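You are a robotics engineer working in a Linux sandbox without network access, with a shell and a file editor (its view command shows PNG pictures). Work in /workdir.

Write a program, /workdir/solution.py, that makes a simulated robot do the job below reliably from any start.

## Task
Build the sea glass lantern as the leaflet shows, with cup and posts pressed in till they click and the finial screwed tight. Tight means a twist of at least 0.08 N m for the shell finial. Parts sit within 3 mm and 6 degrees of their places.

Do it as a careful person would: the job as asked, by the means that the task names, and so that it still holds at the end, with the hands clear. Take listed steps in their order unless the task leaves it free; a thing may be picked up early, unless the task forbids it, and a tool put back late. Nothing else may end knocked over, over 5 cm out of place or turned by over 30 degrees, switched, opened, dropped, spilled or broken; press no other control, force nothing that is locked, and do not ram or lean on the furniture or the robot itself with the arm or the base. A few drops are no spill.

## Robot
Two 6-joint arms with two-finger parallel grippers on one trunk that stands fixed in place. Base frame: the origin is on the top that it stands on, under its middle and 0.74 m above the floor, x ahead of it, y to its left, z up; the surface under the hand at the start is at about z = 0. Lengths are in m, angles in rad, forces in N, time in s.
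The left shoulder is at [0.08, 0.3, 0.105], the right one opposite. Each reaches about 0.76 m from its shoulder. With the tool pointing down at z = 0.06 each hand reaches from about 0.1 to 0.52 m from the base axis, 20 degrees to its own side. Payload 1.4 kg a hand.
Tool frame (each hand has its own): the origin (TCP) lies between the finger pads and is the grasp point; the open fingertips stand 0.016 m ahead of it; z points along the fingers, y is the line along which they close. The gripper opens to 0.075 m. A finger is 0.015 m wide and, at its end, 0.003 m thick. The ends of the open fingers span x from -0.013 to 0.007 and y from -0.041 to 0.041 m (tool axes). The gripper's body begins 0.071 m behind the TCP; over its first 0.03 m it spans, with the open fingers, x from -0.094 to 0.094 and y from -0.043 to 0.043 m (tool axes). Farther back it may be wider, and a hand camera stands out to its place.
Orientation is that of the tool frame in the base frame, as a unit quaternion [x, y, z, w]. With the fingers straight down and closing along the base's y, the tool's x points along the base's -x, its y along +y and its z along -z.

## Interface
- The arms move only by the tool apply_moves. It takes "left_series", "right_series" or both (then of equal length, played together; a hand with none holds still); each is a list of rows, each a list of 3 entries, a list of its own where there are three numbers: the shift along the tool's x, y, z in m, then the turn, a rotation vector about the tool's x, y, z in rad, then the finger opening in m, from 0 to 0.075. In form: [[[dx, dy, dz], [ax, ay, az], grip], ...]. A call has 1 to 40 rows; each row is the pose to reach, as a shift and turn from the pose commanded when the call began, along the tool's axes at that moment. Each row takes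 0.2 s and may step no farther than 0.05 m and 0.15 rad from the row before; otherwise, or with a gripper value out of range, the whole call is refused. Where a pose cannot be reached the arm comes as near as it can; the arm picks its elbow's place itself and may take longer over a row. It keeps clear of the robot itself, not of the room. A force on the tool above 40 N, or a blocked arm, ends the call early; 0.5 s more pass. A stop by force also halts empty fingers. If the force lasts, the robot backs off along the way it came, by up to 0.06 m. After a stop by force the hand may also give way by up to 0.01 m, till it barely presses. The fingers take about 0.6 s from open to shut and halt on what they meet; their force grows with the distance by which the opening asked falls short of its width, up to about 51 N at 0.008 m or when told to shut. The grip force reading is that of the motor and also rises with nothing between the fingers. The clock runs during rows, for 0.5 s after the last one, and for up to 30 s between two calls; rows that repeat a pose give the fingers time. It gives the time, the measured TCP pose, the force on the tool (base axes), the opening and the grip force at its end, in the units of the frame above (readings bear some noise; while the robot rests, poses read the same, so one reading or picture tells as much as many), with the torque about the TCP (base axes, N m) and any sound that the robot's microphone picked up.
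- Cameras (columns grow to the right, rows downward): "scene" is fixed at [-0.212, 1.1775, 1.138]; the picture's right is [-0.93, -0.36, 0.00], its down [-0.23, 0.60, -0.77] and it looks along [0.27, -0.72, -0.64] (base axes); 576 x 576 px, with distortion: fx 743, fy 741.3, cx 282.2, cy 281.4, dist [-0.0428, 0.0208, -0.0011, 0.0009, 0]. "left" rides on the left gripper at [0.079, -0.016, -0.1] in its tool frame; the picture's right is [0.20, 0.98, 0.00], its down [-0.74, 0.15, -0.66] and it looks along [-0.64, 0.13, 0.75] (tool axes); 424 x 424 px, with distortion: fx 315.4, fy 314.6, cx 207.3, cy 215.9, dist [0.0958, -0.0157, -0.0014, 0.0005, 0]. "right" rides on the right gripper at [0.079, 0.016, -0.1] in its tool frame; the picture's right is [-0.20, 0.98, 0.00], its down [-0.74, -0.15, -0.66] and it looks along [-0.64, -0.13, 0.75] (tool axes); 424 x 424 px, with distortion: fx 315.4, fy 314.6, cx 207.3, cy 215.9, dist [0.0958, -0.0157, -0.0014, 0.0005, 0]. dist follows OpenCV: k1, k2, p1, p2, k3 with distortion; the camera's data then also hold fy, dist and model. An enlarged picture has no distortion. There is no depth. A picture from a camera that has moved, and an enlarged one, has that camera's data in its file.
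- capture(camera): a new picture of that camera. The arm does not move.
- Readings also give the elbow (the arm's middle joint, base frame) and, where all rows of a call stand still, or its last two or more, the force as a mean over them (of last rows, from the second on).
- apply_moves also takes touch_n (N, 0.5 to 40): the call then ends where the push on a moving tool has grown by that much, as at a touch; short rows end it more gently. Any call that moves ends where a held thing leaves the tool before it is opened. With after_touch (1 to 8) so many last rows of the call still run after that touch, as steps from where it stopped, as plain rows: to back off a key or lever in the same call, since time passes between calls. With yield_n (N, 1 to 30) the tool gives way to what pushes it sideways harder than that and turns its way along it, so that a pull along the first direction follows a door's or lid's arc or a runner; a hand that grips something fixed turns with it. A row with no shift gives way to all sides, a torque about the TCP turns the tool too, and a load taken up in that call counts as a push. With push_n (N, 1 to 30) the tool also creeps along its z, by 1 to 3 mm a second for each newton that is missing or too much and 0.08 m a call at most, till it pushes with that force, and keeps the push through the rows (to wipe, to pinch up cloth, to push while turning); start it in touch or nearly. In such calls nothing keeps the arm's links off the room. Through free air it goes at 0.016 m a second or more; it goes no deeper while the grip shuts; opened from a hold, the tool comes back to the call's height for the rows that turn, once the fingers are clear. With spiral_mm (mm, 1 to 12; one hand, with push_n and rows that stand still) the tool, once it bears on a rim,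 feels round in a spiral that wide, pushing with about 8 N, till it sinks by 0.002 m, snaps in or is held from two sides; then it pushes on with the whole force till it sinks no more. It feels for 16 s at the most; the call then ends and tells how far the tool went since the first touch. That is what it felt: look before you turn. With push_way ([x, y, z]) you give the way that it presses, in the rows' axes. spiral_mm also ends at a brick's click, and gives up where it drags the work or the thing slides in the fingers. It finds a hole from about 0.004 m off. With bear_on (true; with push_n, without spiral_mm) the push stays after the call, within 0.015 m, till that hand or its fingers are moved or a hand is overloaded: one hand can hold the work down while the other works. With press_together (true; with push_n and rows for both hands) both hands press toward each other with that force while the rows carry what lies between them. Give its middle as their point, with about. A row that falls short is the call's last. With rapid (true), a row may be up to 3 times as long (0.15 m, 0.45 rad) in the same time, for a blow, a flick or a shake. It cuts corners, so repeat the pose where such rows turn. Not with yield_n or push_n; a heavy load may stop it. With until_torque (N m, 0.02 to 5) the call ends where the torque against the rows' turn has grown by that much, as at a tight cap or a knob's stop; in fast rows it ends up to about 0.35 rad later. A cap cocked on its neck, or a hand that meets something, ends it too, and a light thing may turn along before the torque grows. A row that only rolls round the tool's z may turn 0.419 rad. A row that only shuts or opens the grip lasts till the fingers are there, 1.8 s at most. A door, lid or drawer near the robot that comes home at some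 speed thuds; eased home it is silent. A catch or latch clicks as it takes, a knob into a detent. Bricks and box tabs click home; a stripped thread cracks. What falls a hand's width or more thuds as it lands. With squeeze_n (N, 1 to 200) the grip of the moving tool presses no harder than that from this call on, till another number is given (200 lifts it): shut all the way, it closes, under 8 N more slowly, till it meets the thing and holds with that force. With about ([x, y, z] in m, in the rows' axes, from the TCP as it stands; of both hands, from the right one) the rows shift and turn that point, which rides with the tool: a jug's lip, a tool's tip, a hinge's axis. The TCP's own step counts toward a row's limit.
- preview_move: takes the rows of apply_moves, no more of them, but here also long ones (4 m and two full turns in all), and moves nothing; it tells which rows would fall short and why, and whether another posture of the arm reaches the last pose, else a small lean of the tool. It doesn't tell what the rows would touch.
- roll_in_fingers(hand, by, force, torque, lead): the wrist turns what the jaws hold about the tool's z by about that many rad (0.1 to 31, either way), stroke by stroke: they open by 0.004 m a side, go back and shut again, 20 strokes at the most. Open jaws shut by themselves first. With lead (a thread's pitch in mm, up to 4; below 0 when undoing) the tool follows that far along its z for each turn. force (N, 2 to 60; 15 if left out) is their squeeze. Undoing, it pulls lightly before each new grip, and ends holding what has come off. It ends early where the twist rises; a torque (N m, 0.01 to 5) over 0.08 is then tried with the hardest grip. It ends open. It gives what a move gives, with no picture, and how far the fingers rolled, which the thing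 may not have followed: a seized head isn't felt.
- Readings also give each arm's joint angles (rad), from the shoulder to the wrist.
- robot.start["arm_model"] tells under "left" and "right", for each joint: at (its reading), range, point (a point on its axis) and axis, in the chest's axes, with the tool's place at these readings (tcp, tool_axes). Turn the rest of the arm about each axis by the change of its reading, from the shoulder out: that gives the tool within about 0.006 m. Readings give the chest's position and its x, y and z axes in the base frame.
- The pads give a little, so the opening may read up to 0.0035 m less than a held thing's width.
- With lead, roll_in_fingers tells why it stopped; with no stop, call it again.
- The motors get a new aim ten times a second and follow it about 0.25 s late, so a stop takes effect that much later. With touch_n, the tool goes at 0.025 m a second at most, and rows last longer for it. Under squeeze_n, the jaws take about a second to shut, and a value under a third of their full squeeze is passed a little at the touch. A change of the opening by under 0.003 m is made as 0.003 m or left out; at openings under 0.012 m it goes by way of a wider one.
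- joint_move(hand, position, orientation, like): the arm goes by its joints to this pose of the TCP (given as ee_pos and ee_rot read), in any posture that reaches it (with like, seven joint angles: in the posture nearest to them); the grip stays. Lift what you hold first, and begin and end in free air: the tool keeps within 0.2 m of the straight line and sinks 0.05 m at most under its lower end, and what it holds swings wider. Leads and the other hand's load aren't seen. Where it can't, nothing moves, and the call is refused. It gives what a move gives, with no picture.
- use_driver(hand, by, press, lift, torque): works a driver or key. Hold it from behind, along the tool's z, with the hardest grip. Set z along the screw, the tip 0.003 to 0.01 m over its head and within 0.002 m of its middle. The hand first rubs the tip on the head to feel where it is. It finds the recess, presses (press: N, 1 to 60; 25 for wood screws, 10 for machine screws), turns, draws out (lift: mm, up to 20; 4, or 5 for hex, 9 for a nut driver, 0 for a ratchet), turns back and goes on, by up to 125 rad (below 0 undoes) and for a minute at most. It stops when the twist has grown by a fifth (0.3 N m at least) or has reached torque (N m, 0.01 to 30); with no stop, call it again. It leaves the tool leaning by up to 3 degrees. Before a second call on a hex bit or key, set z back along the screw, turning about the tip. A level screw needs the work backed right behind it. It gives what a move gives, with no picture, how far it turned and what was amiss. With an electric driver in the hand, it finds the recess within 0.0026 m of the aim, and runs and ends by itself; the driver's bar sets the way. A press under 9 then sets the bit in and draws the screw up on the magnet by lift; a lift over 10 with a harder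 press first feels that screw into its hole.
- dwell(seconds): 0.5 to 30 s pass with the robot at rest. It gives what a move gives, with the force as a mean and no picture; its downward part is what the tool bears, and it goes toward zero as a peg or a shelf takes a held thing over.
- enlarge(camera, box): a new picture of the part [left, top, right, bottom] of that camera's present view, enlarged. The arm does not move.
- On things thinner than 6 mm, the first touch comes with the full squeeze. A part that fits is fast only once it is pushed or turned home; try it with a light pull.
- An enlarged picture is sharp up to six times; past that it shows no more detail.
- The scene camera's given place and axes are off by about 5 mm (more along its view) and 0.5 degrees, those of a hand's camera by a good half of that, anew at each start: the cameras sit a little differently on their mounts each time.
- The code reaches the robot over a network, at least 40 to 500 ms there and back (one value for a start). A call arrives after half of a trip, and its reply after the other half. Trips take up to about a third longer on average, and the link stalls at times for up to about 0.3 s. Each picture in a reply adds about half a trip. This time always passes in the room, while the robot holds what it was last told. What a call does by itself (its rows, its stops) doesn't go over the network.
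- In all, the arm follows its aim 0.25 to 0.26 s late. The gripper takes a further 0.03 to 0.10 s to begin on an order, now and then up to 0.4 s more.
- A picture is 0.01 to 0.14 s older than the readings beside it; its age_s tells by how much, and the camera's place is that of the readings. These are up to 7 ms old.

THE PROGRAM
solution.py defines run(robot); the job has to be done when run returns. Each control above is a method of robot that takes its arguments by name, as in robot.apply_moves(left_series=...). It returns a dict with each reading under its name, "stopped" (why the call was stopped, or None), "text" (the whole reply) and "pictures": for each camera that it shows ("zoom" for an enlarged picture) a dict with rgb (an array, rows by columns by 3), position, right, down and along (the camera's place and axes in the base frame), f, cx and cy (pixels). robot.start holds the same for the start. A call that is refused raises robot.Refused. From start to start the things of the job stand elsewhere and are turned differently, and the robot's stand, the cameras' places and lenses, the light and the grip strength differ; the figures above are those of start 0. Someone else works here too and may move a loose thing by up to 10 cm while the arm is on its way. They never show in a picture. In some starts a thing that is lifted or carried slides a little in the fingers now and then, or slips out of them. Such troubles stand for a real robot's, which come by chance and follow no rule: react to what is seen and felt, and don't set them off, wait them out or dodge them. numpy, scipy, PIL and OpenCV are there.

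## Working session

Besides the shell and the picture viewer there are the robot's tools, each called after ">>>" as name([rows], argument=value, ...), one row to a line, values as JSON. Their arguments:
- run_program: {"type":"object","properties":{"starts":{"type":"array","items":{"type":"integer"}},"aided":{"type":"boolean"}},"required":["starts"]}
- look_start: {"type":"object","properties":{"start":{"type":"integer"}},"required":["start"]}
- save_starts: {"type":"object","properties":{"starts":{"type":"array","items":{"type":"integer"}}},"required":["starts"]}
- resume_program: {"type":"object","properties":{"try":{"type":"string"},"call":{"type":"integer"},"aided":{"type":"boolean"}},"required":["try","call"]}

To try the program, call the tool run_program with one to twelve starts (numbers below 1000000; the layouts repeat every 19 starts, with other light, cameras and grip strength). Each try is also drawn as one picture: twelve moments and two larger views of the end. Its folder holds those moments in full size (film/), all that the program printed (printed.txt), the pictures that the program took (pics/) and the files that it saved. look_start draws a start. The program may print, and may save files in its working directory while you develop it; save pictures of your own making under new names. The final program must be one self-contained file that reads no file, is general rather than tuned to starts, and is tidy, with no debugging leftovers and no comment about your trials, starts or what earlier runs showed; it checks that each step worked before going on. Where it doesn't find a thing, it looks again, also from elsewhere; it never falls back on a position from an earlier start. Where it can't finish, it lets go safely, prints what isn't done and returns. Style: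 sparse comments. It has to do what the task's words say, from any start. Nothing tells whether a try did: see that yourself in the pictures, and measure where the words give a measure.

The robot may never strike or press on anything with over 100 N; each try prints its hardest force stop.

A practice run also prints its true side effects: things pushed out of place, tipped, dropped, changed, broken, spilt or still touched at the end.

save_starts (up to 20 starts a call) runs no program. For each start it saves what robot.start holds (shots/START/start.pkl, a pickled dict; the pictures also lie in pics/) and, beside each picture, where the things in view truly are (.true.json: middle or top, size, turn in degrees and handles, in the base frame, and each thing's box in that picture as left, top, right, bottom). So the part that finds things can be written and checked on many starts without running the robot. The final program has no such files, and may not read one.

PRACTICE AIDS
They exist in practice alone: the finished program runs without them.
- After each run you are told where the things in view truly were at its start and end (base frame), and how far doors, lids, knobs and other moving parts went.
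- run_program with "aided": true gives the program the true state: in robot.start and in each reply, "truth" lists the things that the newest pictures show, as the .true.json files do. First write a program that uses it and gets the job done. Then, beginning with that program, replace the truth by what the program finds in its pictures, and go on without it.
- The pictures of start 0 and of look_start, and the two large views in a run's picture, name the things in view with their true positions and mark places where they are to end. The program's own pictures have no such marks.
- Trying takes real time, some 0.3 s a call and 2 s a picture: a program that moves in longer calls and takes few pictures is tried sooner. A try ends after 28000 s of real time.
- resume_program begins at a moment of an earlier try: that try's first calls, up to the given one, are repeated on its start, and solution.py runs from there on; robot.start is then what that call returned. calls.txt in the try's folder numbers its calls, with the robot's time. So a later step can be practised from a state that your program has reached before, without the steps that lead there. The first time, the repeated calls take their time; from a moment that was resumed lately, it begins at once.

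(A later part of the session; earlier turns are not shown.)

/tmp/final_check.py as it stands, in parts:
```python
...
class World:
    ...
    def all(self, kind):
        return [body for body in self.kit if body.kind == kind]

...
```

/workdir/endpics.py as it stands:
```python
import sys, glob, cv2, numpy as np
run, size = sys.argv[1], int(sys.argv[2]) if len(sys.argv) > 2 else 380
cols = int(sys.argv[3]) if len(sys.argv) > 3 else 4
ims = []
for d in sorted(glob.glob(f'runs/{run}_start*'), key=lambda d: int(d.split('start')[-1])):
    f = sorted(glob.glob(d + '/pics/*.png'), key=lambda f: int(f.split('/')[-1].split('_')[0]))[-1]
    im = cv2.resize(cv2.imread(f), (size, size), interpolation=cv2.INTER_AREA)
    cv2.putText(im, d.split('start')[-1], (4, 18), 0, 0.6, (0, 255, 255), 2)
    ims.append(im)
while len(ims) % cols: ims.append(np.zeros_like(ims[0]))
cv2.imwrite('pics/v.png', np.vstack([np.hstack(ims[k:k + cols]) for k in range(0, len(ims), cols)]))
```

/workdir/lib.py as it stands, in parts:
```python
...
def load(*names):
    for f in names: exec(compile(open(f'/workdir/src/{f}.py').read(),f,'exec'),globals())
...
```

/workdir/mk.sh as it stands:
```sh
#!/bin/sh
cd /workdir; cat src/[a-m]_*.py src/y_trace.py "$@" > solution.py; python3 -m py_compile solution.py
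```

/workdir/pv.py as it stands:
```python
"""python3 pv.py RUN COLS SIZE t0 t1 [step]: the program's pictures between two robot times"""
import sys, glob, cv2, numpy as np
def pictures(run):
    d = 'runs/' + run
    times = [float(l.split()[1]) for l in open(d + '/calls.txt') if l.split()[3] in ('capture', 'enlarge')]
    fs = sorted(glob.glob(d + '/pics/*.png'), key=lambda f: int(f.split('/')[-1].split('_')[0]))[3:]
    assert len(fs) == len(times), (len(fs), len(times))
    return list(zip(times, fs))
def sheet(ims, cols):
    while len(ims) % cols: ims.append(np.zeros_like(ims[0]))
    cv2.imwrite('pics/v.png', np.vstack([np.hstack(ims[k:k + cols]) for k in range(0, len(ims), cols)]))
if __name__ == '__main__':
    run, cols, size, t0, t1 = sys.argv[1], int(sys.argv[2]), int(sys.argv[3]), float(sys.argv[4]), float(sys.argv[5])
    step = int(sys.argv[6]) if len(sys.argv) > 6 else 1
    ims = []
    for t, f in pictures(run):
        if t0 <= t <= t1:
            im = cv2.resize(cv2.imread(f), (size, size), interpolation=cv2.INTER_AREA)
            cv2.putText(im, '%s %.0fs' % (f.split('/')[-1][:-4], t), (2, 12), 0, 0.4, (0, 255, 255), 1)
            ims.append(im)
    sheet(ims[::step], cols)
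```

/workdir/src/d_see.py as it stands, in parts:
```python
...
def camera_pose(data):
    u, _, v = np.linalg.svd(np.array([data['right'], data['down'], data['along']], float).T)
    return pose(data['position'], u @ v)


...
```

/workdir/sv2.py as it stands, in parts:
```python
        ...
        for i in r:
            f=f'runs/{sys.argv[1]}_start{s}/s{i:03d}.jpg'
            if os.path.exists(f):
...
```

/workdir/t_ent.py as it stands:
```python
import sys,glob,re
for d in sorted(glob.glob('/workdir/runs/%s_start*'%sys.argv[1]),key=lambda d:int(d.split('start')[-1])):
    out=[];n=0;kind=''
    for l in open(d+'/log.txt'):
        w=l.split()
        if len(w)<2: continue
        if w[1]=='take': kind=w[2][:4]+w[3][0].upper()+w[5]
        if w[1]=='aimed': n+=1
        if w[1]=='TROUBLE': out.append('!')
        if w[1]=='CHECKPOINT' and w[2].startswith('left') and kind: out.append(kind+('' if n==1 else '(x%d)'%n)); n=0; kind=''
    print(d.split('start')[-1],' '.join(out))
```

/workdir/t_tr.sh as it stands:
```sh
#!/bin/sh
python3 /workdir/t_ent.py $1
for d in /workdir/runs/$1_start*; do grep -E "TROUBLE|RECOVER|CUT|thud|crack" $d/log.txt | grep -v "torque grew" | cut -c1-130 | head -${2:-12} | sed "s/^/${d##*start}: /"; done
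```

View /workdir/pics/v.png

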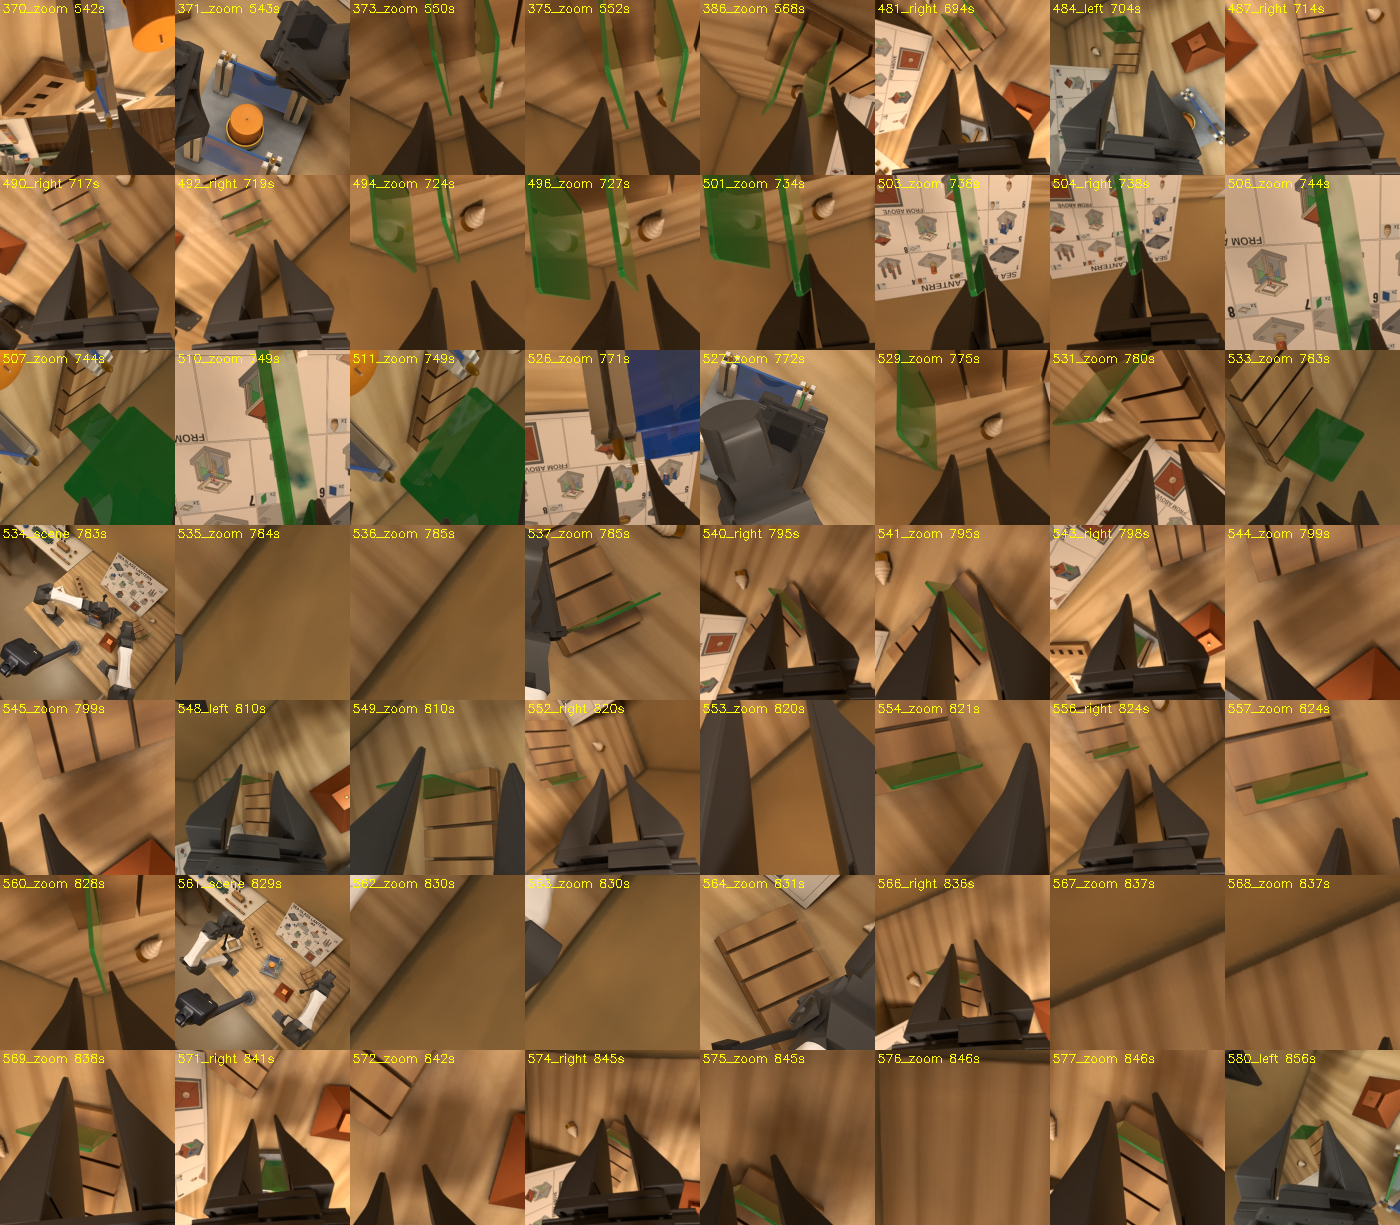

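```bash
cd /workdir && cat > candles.py <<'EOF'
"""python3 candles.py RUNNO start:x,y ...: for each try, the late picture that best shows the candle's place"""
import sys, json
from pv import *
ims = []
for arg in sys.argv[2:]:
    s, xy = arg.split(':'); x, y = map(float, xy.split(','))
    ps = pictures(f'{sys.argv[1]}_start{s}')
    best = (-1, None)
    for t, f in ps[int(0.42 * len(ps)):]:
        c = json.load(open(f[:-3] + 'json'))
        R = np.array([c['right'], c['down'], c['along']])
        def px(p):
            v = (np.atleast_2d(p) - c['position']) @ R.T
            return v[:, :2] / np.maximum(v[:, 2:], 1e-3) * c['f'] + (c['cx'], c['cy'])
        im = cv2.imread(f)
        a = np.linspace(0, 6.28, 12)
        pts = px(np.vstack([np.c_[x + 0.02 * np.cos(a), y + 0.02 * np.sin(a), np.full(12, z)] for z in (0.035, 0.087)]))
        if not ((pts > 5) & (pts < im.shape[0] - 5)).all() or np.ptp(pts, axis=0).max() < 45: continue
        m = np.zeros(im.shape[:2], np.uint8); cv2.fillConvexPoly(m, cv2.convexHull(pts.astype(np.int32)), 1)
        b, g, r = im[m > 0].T.astype(float) + 1
        score = ((b / r < 0.33) & (g / r > 0.4) & (g / r < 0.78) & (r > 90)).mean()
        if score > best[0]:
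            mid, h = pts.mean(0), max(np.ptp(pts, axis=0).max() * 1.3, 90)
            M = np.array([[170 / h, 0, 170 - mid[0] * 170 / h], [0, 170 / h, 170 - mid[1] * 170 / h]])
            best = (score, cv2.warpAffine(im, M, (340, 340)), t)
    im = best[1]
    cv2.putText(im, '%s %.0fs' % (s, best[2]), (4, 18), 0, 0.6, (0, 255, 255), 2)
    ims.append(im)
sheet(ims, 4)
EOF
python3 candles.py 041 119:0.242,-0.058 120:0.285,0.041 121:0.221,-0.055 122:0.335,-0.05 123:0.283,-0.157 124:0.334,0.03 125:0.366,0.029 126:0.341,-0.045 127:0.293,0.012 128:0.347,-0.046 129:0.323,-0.076 130:0.257,0.028 && cp pics/v.png pics/v2.png && python3 endpics.py 041 340 4
```

```text
(no output)
```

View /workdir/pics/v2.png

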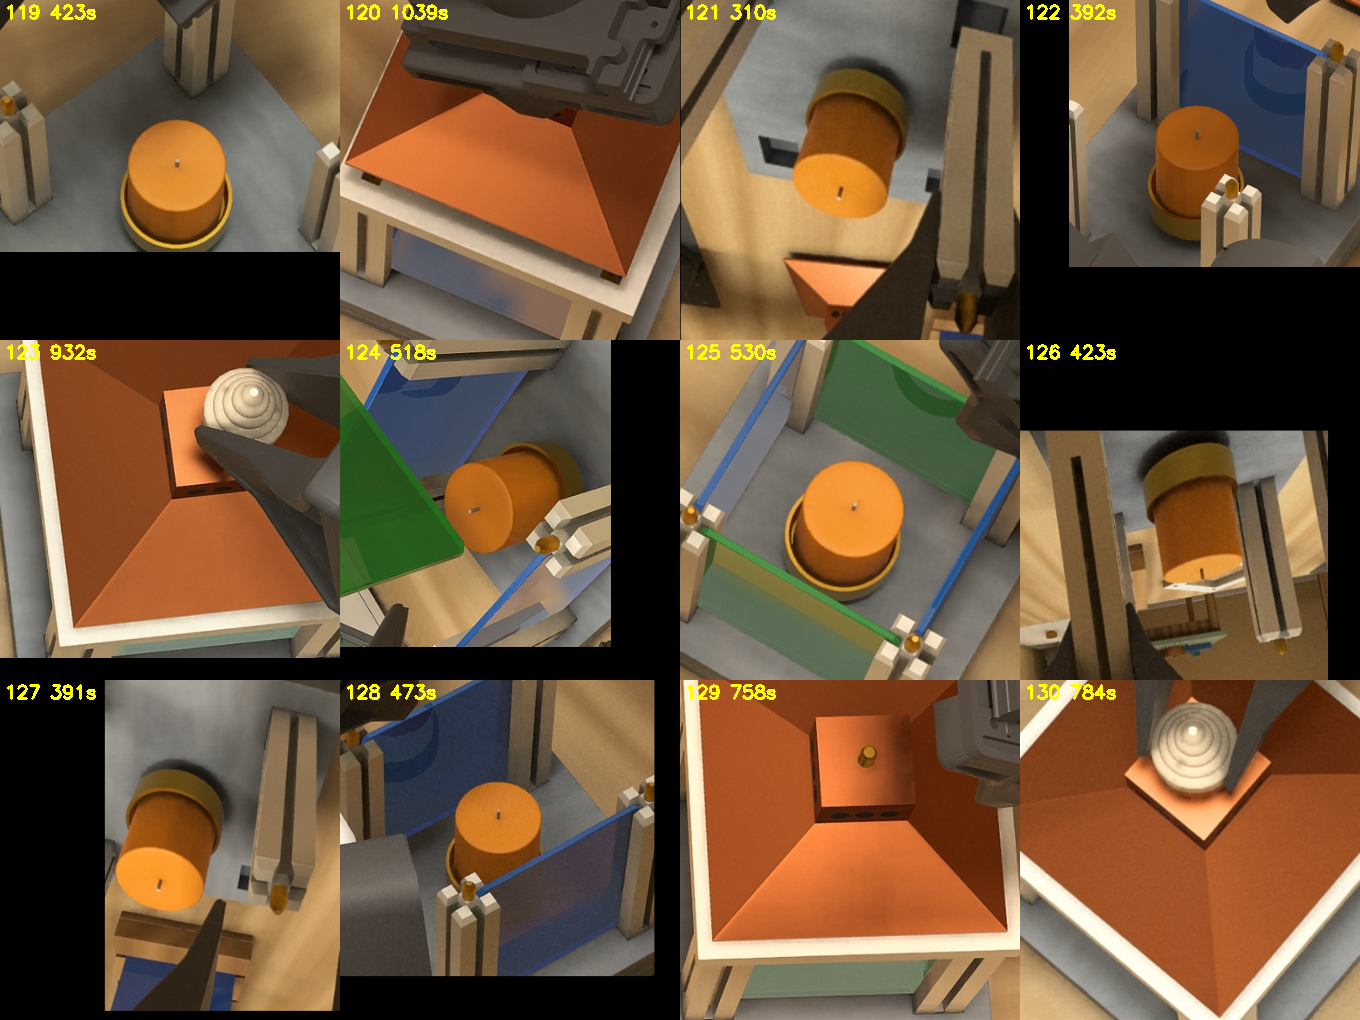

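View /workdir/pics/v.png

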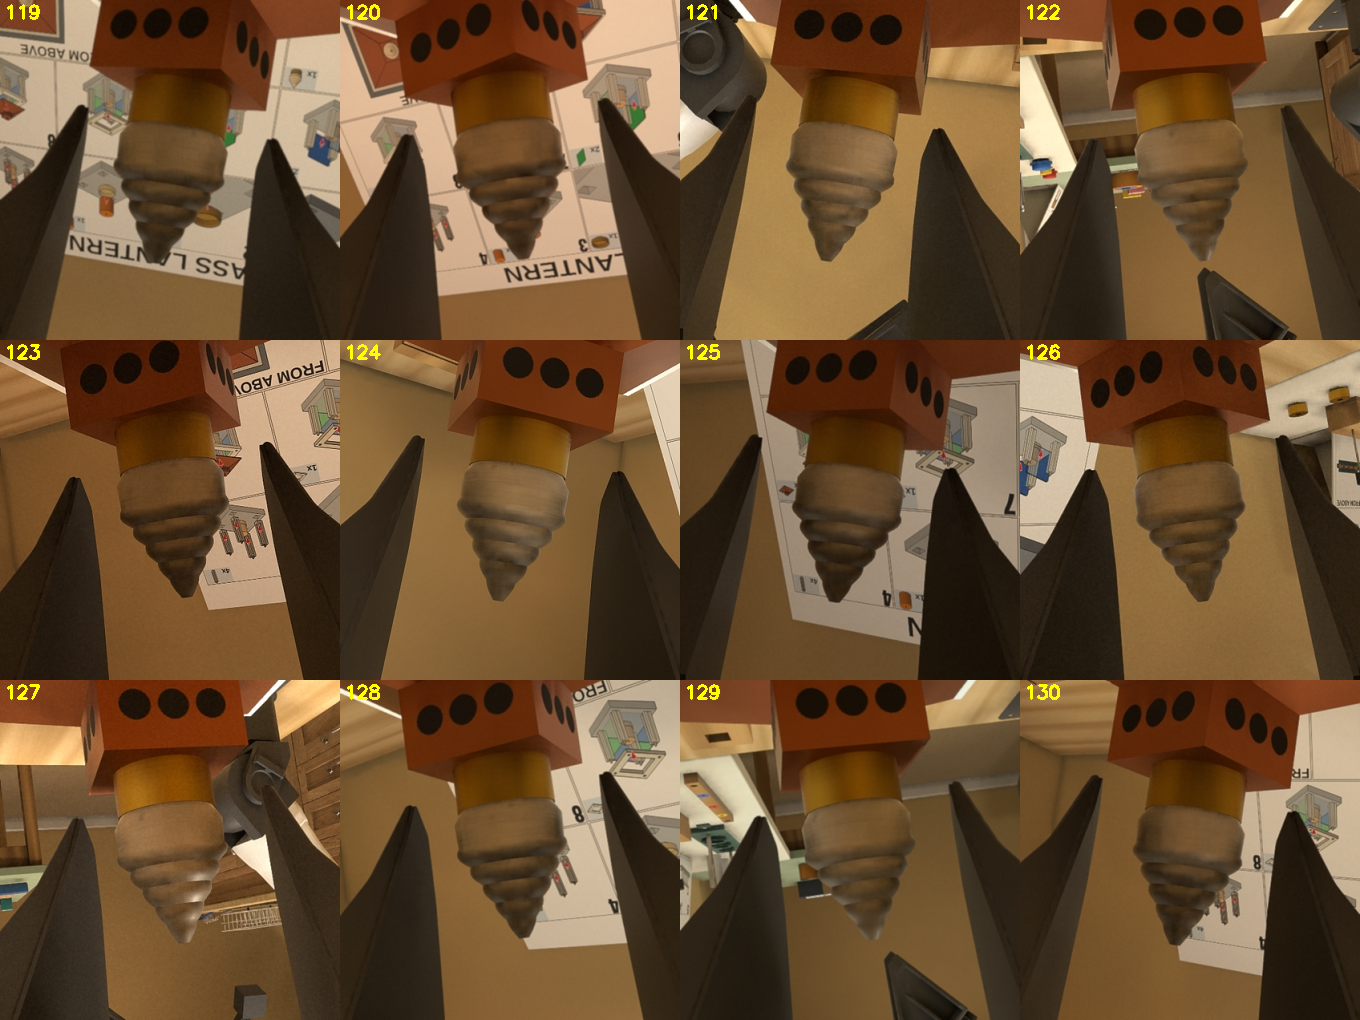

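```bash
cd /workdir && cat > colours.py <<'EOF'
"""python3 colours.py RUNNO start:x,y ...: for each try, the picture that best shows candle and both colours of pane together"""
import sys, json
from pv import *
ims = []
for arg in sys.argv[2:]:
    s, xy = arg.split(':'); x, y = map(float, xy.split(','))
    ps = pictures(f'{sys.argv[1]}_start{s}')
    best = (-1, None)
    for t, f in ps[int(0.5 * len(ps)):]:
        c = json.load(open(f[:-3] + 'json'))
        R = np.array([c['right'], c['down'], c['along']])
        def px(p):
            v = (np.atleast_2d(p) - c['position']) @ R.T
            return v[:, :2] / np.maximum(v[:, 2:], 1e-3) * c['f'] + (c['cx'], c['cy'])
        im = cv2.imread(f)
        a = np.linspace(0, 6.28, 12)
        def region(r, zs):
            pts = px(np.vstack([np.c_[x + r * np.cos(a), y + r * np.sin(a), np.full(12, z)] for z in zs]))
            m = np.zeros(im.shape[:2], np.uint8); cv2.fillConvexPoly(m, cv2.convexHull(np.clip(pts, -3000, 3000).astype(np.int32)), 1)
            return pts, im[m > 0].T.astype(float) + 1, cv2.contourArea(cv2.convexHull(pts.astype(np.float32)))
        pts, (b, g, r), area = region(0.06, (0.03, 0.12))
        if len(b) < 3000: continue
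        blue, green = (b > 1.25 * r).sum() / area, ((g > 1.1 * r) & (g > 1.2 * b)).sum() / area
        red = ((b / r < 0.4) & (g / r < 0.42)).sum() / area
        _, (b, g, r), area = region(0.02, (0.086, 0.087))
        top = ((b / r < 0.36) & (g / r > 0.52) & (g / r < 0.78) & (r > 150)).sum() / max(area, 1)
        score = (blue * green) ** 0.5 * (0.15 + top) * (red < 0.1)
        if score > best[0]: best = (score, cv2.resize(im, (340, 340), interpolation=cv2.INTER_AREA), t)
    im = best[1]
    cv2.putText(im, '%s %.0fs' % (s, best[2]), (4, 18), 0, 0.6, (0, 255, 255), 2)
    ims.append(im)
sheet(ims, 4)
EOF
python3 colours.py 041 119:0.242,-0.058 120:0.285,0.041 121:0.221,-0.055 122:0.335,-0.05 123:0.283,-0.157 124:0.334,0.03 125:0.366,0.029 126:0.341,-0.045 127:0.293,0.012 128:0.347,-0.046 129:0.323,-0.076 130:0.257,0.028
```

```text
(no output)
```

View /workdir/pics/v.png

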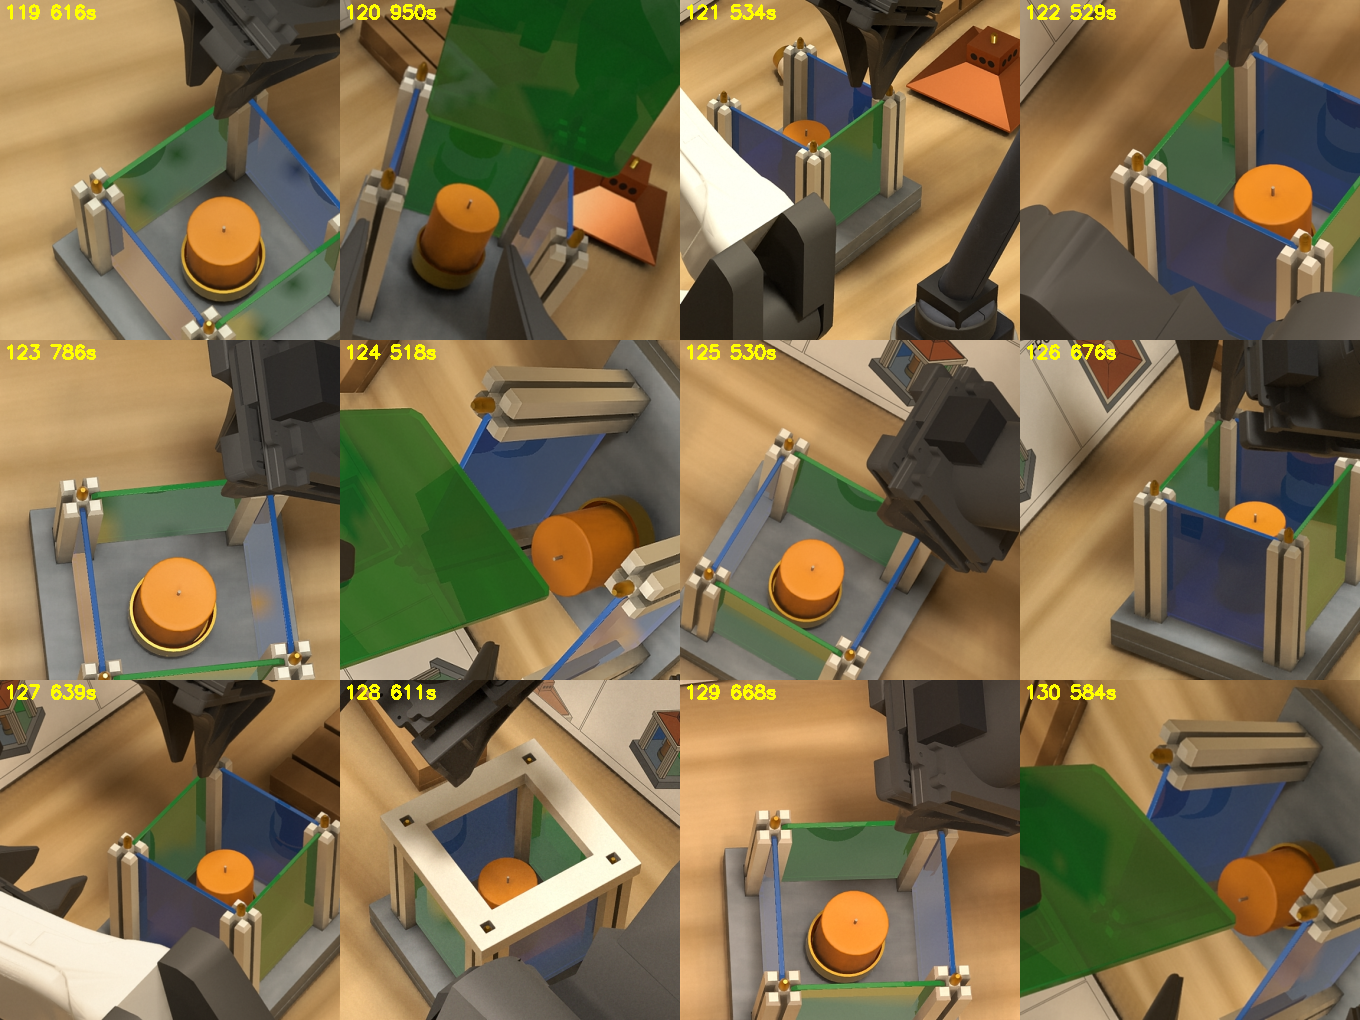

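```bash
cd /workdir && cp solution.py old/final_041.py && ./mk.sh
```

```text
(no output)
```

>>> run_program(starts=[120])

```text
start 120: the program ran to its end; ended at 1098 s after 562 calls; force stops 0; side effects: none; picture: runs/042_start120/film.png
truly, at the start (base frame, m): lantern base middle [0.297, 0.06, 0.017], turned 152.0 degrees; sea glass pane middle [0.447, -0.183, 0.057], turned -22.0 degrees; sea glass pane middle [0.417, -0.258, 0.057], turned -22.0 degrees; sea glass pane middle [0.432, -0.221, 0.057], turned -22.0 degrees; sea glass pane middle [0.402, -0.295, 0.057], turned -22.0 degrees; votive candle middle [0.19, 0.216, 0.025], turned 116.0 degrees; top frame middle [0.21, 0.405, 0.006], turned 66.0 degrees; lantern roof middle [0.209, -0.153, 0.03], turned -172.0 degrees; corner post middle [0.415, 0.38, 0.07], turned -117.0 degrees; corner post middle [0.393, 0.335, 0.07], turned -117.0 degrees; corner post middle [0.37, 0.291, 0.07], turned -117.0 degrees; corner post middle [0.348, 0.246, 0.07], turned -117.0 degrees; candle cup middle [0.467, -0.041, 0.012], turned 111.0 degrees; shell finial middle [0.565, -0.286, 0.014], turned -55.0 degrees; pane block middle [0.425, -0.239, 0.013], turned -112.0 degrees; post block middle [0.381, 0.313, 0.014], turned -117.0 degrees
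truly, at the end (base frame, m): lantern base middle [0.283, 0.041, 0.017], turned 111.0 degrees; sea glass pane middle [0.238, 0.025, 0.075], turned 111.0 degrees; top frame middle [0.283, 0.041, 0.132], turned -70.0 degrees; lantern roof middle [0.283, 0.041, 0.16], turned -161.0 degrees; corner post middle [0.256, -0.021, 0.074], turned -159.0 degrees; corner post middle [0.311, 0.103, 0.074], turned -159.0 degrees; corner post middle [0.221, 0.069, 0.074], turned -159.0 degrees; shell finial middle [0.283, 0.041, 0.202], turned -44.0 degrees; post block middle [0.381, 0.313, 0.014], turned -117.0 degrees; pane block middle [0.424, -0.239, 0.013], turned -112.0 degrees
```

```bash
cd /workdir && cp old/final_041.py solution.py && sh t_tr.sh 042 | cut -c1-220 | head -30; grep -n "pane block\|pane_block\|take pane\|miss \|inspect" runs/042_start120/log.txt | awk '$2>400' | cut -c1-170 | head -70
```

```text
120 cupR10 candL10 postL15 postL15 postL15 postL20 paneR31 paneR46 paneR26 paneR36 framL20 roofL30 finiR25
120:    0    call 1 left CUT out of reach left hand out of reach, approached as far as the arm can: row 2 (row 2: joint 4 at its end (1
232: 408 take pane right tilt 31 [ 0.38  0.25  1.74  0.75 -0.36 -0.69] 
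233: 411    see 73 right pane block 0.98 n383 s13 OK
234: 413    see 74 right pane block 0.99 n403 s3 OK
235: 416    miss [-0.4  -0.58  0.83  2.48 -3.13 -0.36] gap 2.4 50.5
271: 488 take pane right tilt 46 [ 0.36  0.02  2.11  0.38 -0.5  -0.57] 
272: 492    see 84 right pane block 0.94 n379 s12 OK
273: 494    see 85 right pane block 0.95 n365 s5 OK
274: 499    miss [ 0.16  0.07  0.39 -0.15 -1.62 -1.79] gap 2.4 50.1
312: 566 take pane right tilt 26 [ 0.05  0.03  1.98  0.74 -0.18 -0.4 ] 
313: 570    see 96 right pane block 0.98 n331 s9 OK
314: 572    see 97 right pane block 0.99 n357 s5 OK
315: 575    miss [ 0.29  0.63  0.83 -3.29  0.51  0.37] gap 2.4 49.7
347: 640 take pane right tilt 36 [ 0.21 -0.    2.05  0.57 -0.33 -0.5 ] 
348: 642    see 106 right pane block 0.97 n224 s2 OK
349: 644    see 107 right pane block 0.99 n227 s2 OK
350: 647    miss [-0.27 -0.22 -0.94  2.11 -0.51  0.14] gap 2.4 49.9
388: 731    miss [ 0.02 -0.55 -0.11  1.21 -1.61  3.57] gap 21.1 50.3
411: 783    miss [ 0.53  0.69  0.32 -0.14  2.95 -3.32] gap 33.5 50.3
439: 833    miss [-1.03  1.31  0.68 -3.79 -3.54 -4.69] gap 26.2 23.9
```

```bash
cd /workdir && awk '$2>=540 && $2<=583' runs/041_start120/calls.txt | tr '\n' ';'; echo; python3 - <<'EOF'
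from pv import *
import json
ims=[]
for n in (373,375,386,389,391,395):
    f=glob.glob(f'runs/041_start120/pics/{n}_*.png')[0]
    c=json.load(open(f[:-3]+'json')); print(n,c['position'],c['along'],c['f'])
    ims.append(cv2.resize(cv2.imread(f),(420,420)))
sheet(ims,3)
EOF
awk '$1>=560 && $1<=582' runs/042_start120/log.txt | cut -c1-200; sed -n 1,134p src/f_rig.py
```

```text
329 540.0 s apply_moves;330 542.3 s apply_moves;331 542.5 s enlarge;332 543.1 s enlarge;333 549.2 s apply_moves;334 549.5 s enlarge;335 551.6 s apply_moves;336 551.8 s enlarge;337 553.9 s apply_moves;338 555.3 s apply_moves;339 556.6 s apply_moves;340 557.9 s apply_moves;341 560.6 s apply_moves;342 562.1 s apply_moves;343 564.5 s apply_moves;344 567.1 s apply_moves;345 568.0 s joint_move;346 568.3 s enlarge;347 575.0 s apply_moves;348 575.9 s joint_move;349 576.2 s enlarge;350 579.6 s apply_moves;351 579.9 s enlarge;352 580.3 s capture;353 581.2 s enlarge;354 581.7 s enlarge;355 582.3 s enlarge;
373 [0.2743, -0.2276, 0.2026] [0.8132, -0.4421, -0.3784] 488.3
375 [0.2902, -0.2334, 0.1718] [0.8144, -0.4473, -0.3698] 465.8
386 [0.194, -0.2349, 0.1552] [0.9778, -0.0068, -0.2093] 447.0
389 [0.5151, -0.0215, 0.1881] [-0.5828, -0.782, -0.2208] 598.3
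391 [0.2087, -0.4137, 0.1724] [0.7582, 0.6308, -0.1655] 493.5
395 [0.0003, -0.1322, 1.0981] [0.2373, 0.2318, -0.9434] 2828.2
 561    seated [-0.45 -0.33 -0.54  1.3   1.32 -1.55] [-1.6, -0.6, -0.3]
 565    see 94 right base 0.96 n688 s8 OK
 565    see 94 right pane 0.92 n36 s1 OK
 566    see 95 scene base 0.97 n1406 s2 OK
 566    see 95 scene pane 0.99 n107 s0 OK
 566    verify [-0.08 -0.01  1.85  0.7   1.76  0.34]
 566 CHECKPOINT left5 call 310
 566 take pane right tilt 26 [ 0.05  0.03  1.98  0.74 -0.18 -0.4 ] 
 570    see 96 right pane block 0.98 n331 s9 OK
 572    see 97 right pane block 0.99 n357 s5 OK
 575    miss [ 0.29  0.63  0.83 -3.29  0.51  0.37] gap 2.4 49.7
 579    hold 98 True pane 1.00 n132 s0 [-0.36 -0.07 -1.18 -2.99  9.52 -0.03] 0.0024
 579    hover [ 0.95  0.32  0.96  1.48 -0.24 -0.55] tilt 26 [0.15 0.12 0.09 0.07]


# ---------------------------------------------------------------- driving the robot

OPEN = 0.075
STIFFNESS = np.array([80.0, 80.0, 80.0, 10.0, 10.0, 10.0])
FRICTION_LAG = np.array([0.0045, 0.007, 0.008, 0.0065, 0.0065, 0.0055])


class Rig:
    """Moves the arms in true joint angles and keeps the world up to date."""

    def __init__(self, robot):
        self.robot, self.world, self.reply = robot, World(robot.start), robot.start
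        self.aim = dict(self.world.q)
        self.grip = {hand: OPEN for hand in HANDS}
        self.bias = {hand: np.zeros(6) for hand in HANDS}
        self.lenses = {camera: Picture(camera, data) for camera, data in robot.start['pictures'].items()}
        self.clicked, self.adrift = False, {hand: False for hand in HANDS}

    def send(self, hand, aims, grips=None, **options):
        """Command these joint readings, a row each. Gives why the call was stopped, or None."""
        arm, grips = AS_READ[hand], [self.grip[hand]] * len(aims) if grips is None else grips
        rows, last = [], self.aim[hand]
        for aim, grip in zip(aims, grips):
            step = difference(arm.forward(aim), arm.forward(last))
            parts = int(max(np.linalg.norm(step[:3]) / 0.042, np.linalg.norm(step[3:]) / 0.13)) + 1
            rows += [(part, grip) for part in np.linspace(last, aim, parts + 1)[1:]]
            last = aim
        for first in range(0, len(rows), 40):
            chunk = rows[first:first + 40]
            steps = inverse(arm.forward(self.aim[hand])) @ arm.forward([aim for aim, _ in chunk])
            series = [[T[:3, 3].tolist(), turn_vector(T[:3, :3]).tolist(), float(grip)] for T, (_, grip) in zip(steps, chunk)]
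            self.reply = self.robot.apply_moves(**{hand + '_series': series}, **options)
            cut = self.reply['stopped'] or ('out of reach' if 'out of reach' in self.reply['text'] else None)
            q = joint_reading(self.reply, hand)
            way = [aim - chunk[-1][0] + q for aim, _ in chunk] if len(chunk) > 6 and not cut else ()
            self.world.note_joints(hand, q, way)
            self.world.note_joints(other(hand), joint_reading(self.reply, other(hand)))
            self.world.gap = {h: self.reply[h + '_finger_gap'] for h in HANDS}
            self.aim[hand], self.grip[hand] = chunk[-1]
            for halted in HANDS if self.reply['stopped'] else [hand] if cut else []:
                self.aim[halted], self.adrift[halted] = self.world.q[halted], True
            self.clicked |= 'click' in self.reply['text'] or 'snap' in self.reply['text']
            trace_call(self, hand, cut, options)  # DEBUG
            for body in self.world.children(hand):
                if self.grip[hand] == 0 and not self.holds(hand, body):
                    raise Astray(body)
            if cut:
                return cut
        return None

    def holds(self, hand, body):
        width = HANDLING[body.kind].width
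        return max(width - 0.006, 0.0008) < self.world.gap[hand] < width + 0.006 and 'left the tool' not in (self.reply.get('stopped') or '')

    def follow(self, hand, path, pace=1.0, **options):
        """Go smoothly along true joint angles, leading each joint by the lag that its friction causes."""
        path = np.asarray(path) - self.world.joint_errors(hand, path)
        path = np.vstack([self.world.q[hand]] + [joint_line(a, b)[1:] for a, b in zip([self.world.q[hand], *path], path)])
        tools = AS_READ[hand].forward(path)
        turns = np.linalg.norm(np.diff(tools[:, :3, :3], axis=0), axis=(1, 2)) / math.sqrt(2)
        lengths = np.max([np.linalg.norm(np.diff(tools[:, :3, 3], axis=0), axis=1) / 0.04, turns / 0.12,
                          np.abs(np.diff(path, axis=0)).max(1) / 0.15], 0) / pace
        reached = np.r_[0, np.cumsum(lengths + 1e-9)]
        speeds = np.arange(1, int(reached[-1]) + 4)
        speeds = np.minimum(np.minimum(speeds, speeds[::-1]), 3.0)
        rows = np.array([np.interp(np.cumsum(speeds) / speeds.sum() * reached[-1], reached, joint) for joint in path.T]).T
        lead, aims = self.aim[hand] - self.world.q[hand] - self.bias[hand], []
        for before, row in zip([path[0], *rows], rows):
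            lead = np.clip(lead + 4 * (row - before), -FRICTION_LAG, FRICTION_LAG)
            aims.append(row + lead * (1 + PLAY / FRICTION_LAG) + self.bias[hand])
        cut = self.send(hand, aims + aims[-1:], **options)
        if not cut and reached[-1] * pace > 3:
            self.bias[hand] += 0.25 * np.clip(self.aim[hand] - self.world.q[hand] - lead - self.bias[hand], -0.008, 0.008)
        return cut

    def travel(self, hand, q, pace=1.0, skip=()):
        """Go to a posture by a free way."""
        path = Room(self.world, hand, skip=skip).path(self.world.joints(hand), q)
        cut = self.follow(hand, path[1:], pace)
        if self.adrift[hand] and not cut:
            self.anchor(hand)
        return cut

    def anchor(self, hand):
        """After a stop, or a row that fell short, the commanded pose is known only roughly; a move by the joints sets it again."""
        T, angles = AS_READ[hand].forward(self.aim[hand]), self.reply[hand + '_joint angles']
        try:
            self.reply = self.robot.joint_move(hand=hand, position=T[:3, 3].tolist(), like=angles,
                                               orientation=Rotation.from_matrix(T[:3, :3]).as_quat().tolist())
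        except self.robot.Refused:
            return
        self.adrift[hand] = False
        self.world.note_joints(hand, joint_reading(self.reply, hand))
        note('   anchored', (self.aim[hand] - self.world.q[hand]) * 1000)  # DEBUG

    def slide(self, hand, T, pace=0.4, **options):
        """Move the tool in a straight line."""
        here = self.world.pose(hand)
        step = difference(T, here)
        count = int(max(np.linalg.norm(step[:3]) / 0.01, np.linalg.norm(step[3:]) / 0.05)) + 2
        return self.follow(hand, self.world.arm(hand).solve(line(here, T, count)[1:]), pace, **options)

    def creep(self, hand, T):
        """A short move by the readings. A joint that goes on the same way keeps the lead that it has."""
        world = self.world
        miss = world.arm(hand).solve(T) - world.joints(hand)
        way = np.sign(miss)
        lead = np.clip((self.aim[hand] - world.q[hand] - self.bias[hand]) * way, FRICTION_LAG, 3 * FRICTION_LAG)
        aim = world.q[hand] + miss + way * (lead + PLAY) + world.play[hand] + self.bias[hand]
        aim = np.where(np.abs(miss) > 0.0012, aim, self.aim[hand])
        return self.send(hand, [(aim + self.aim[hand]) / 2, aim, aim])

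    def nudge(self, hand, T, centre=(0, 0, 0), within=0.0006, tries=7):
        """Correct small misses of the tool pose; they count at the centre, given in the tool's frame."""
        for count in range(tries):
            if np.linalg.norm((apply(T, centre) - apply(self.world.pose(hand), centre)) * (1, 1, 0.3)) < within + 0.0001 * count:
                return
            self.creep(hand, T)

    def lean(self, hand, rest, point, start, end):
        """From the aim rest, push straight down at a point with a force that goes from start to end."""
        give = -self.world.arm(hand).jacobian(self.world.joints(hand), point)[2] / STIFFNESS
        forces = np.r_[np.linspace(start, end, int(abs(end - start) / 4) + 2)[1:], end]
        return self.send(hand, rest + give * forces[:, None])

    def relax(self, hand):
        self.send(hand, np.linspace(self.aim[hand], self.world.q[hand] + self.bias[hand], 4)[1:])

    def set_grip(self, hand, opening, **options):
        self.send(hand, [self.aim[hand]] * 2, [opening] * 2, **options)
        return self.world.gap[hand]
```

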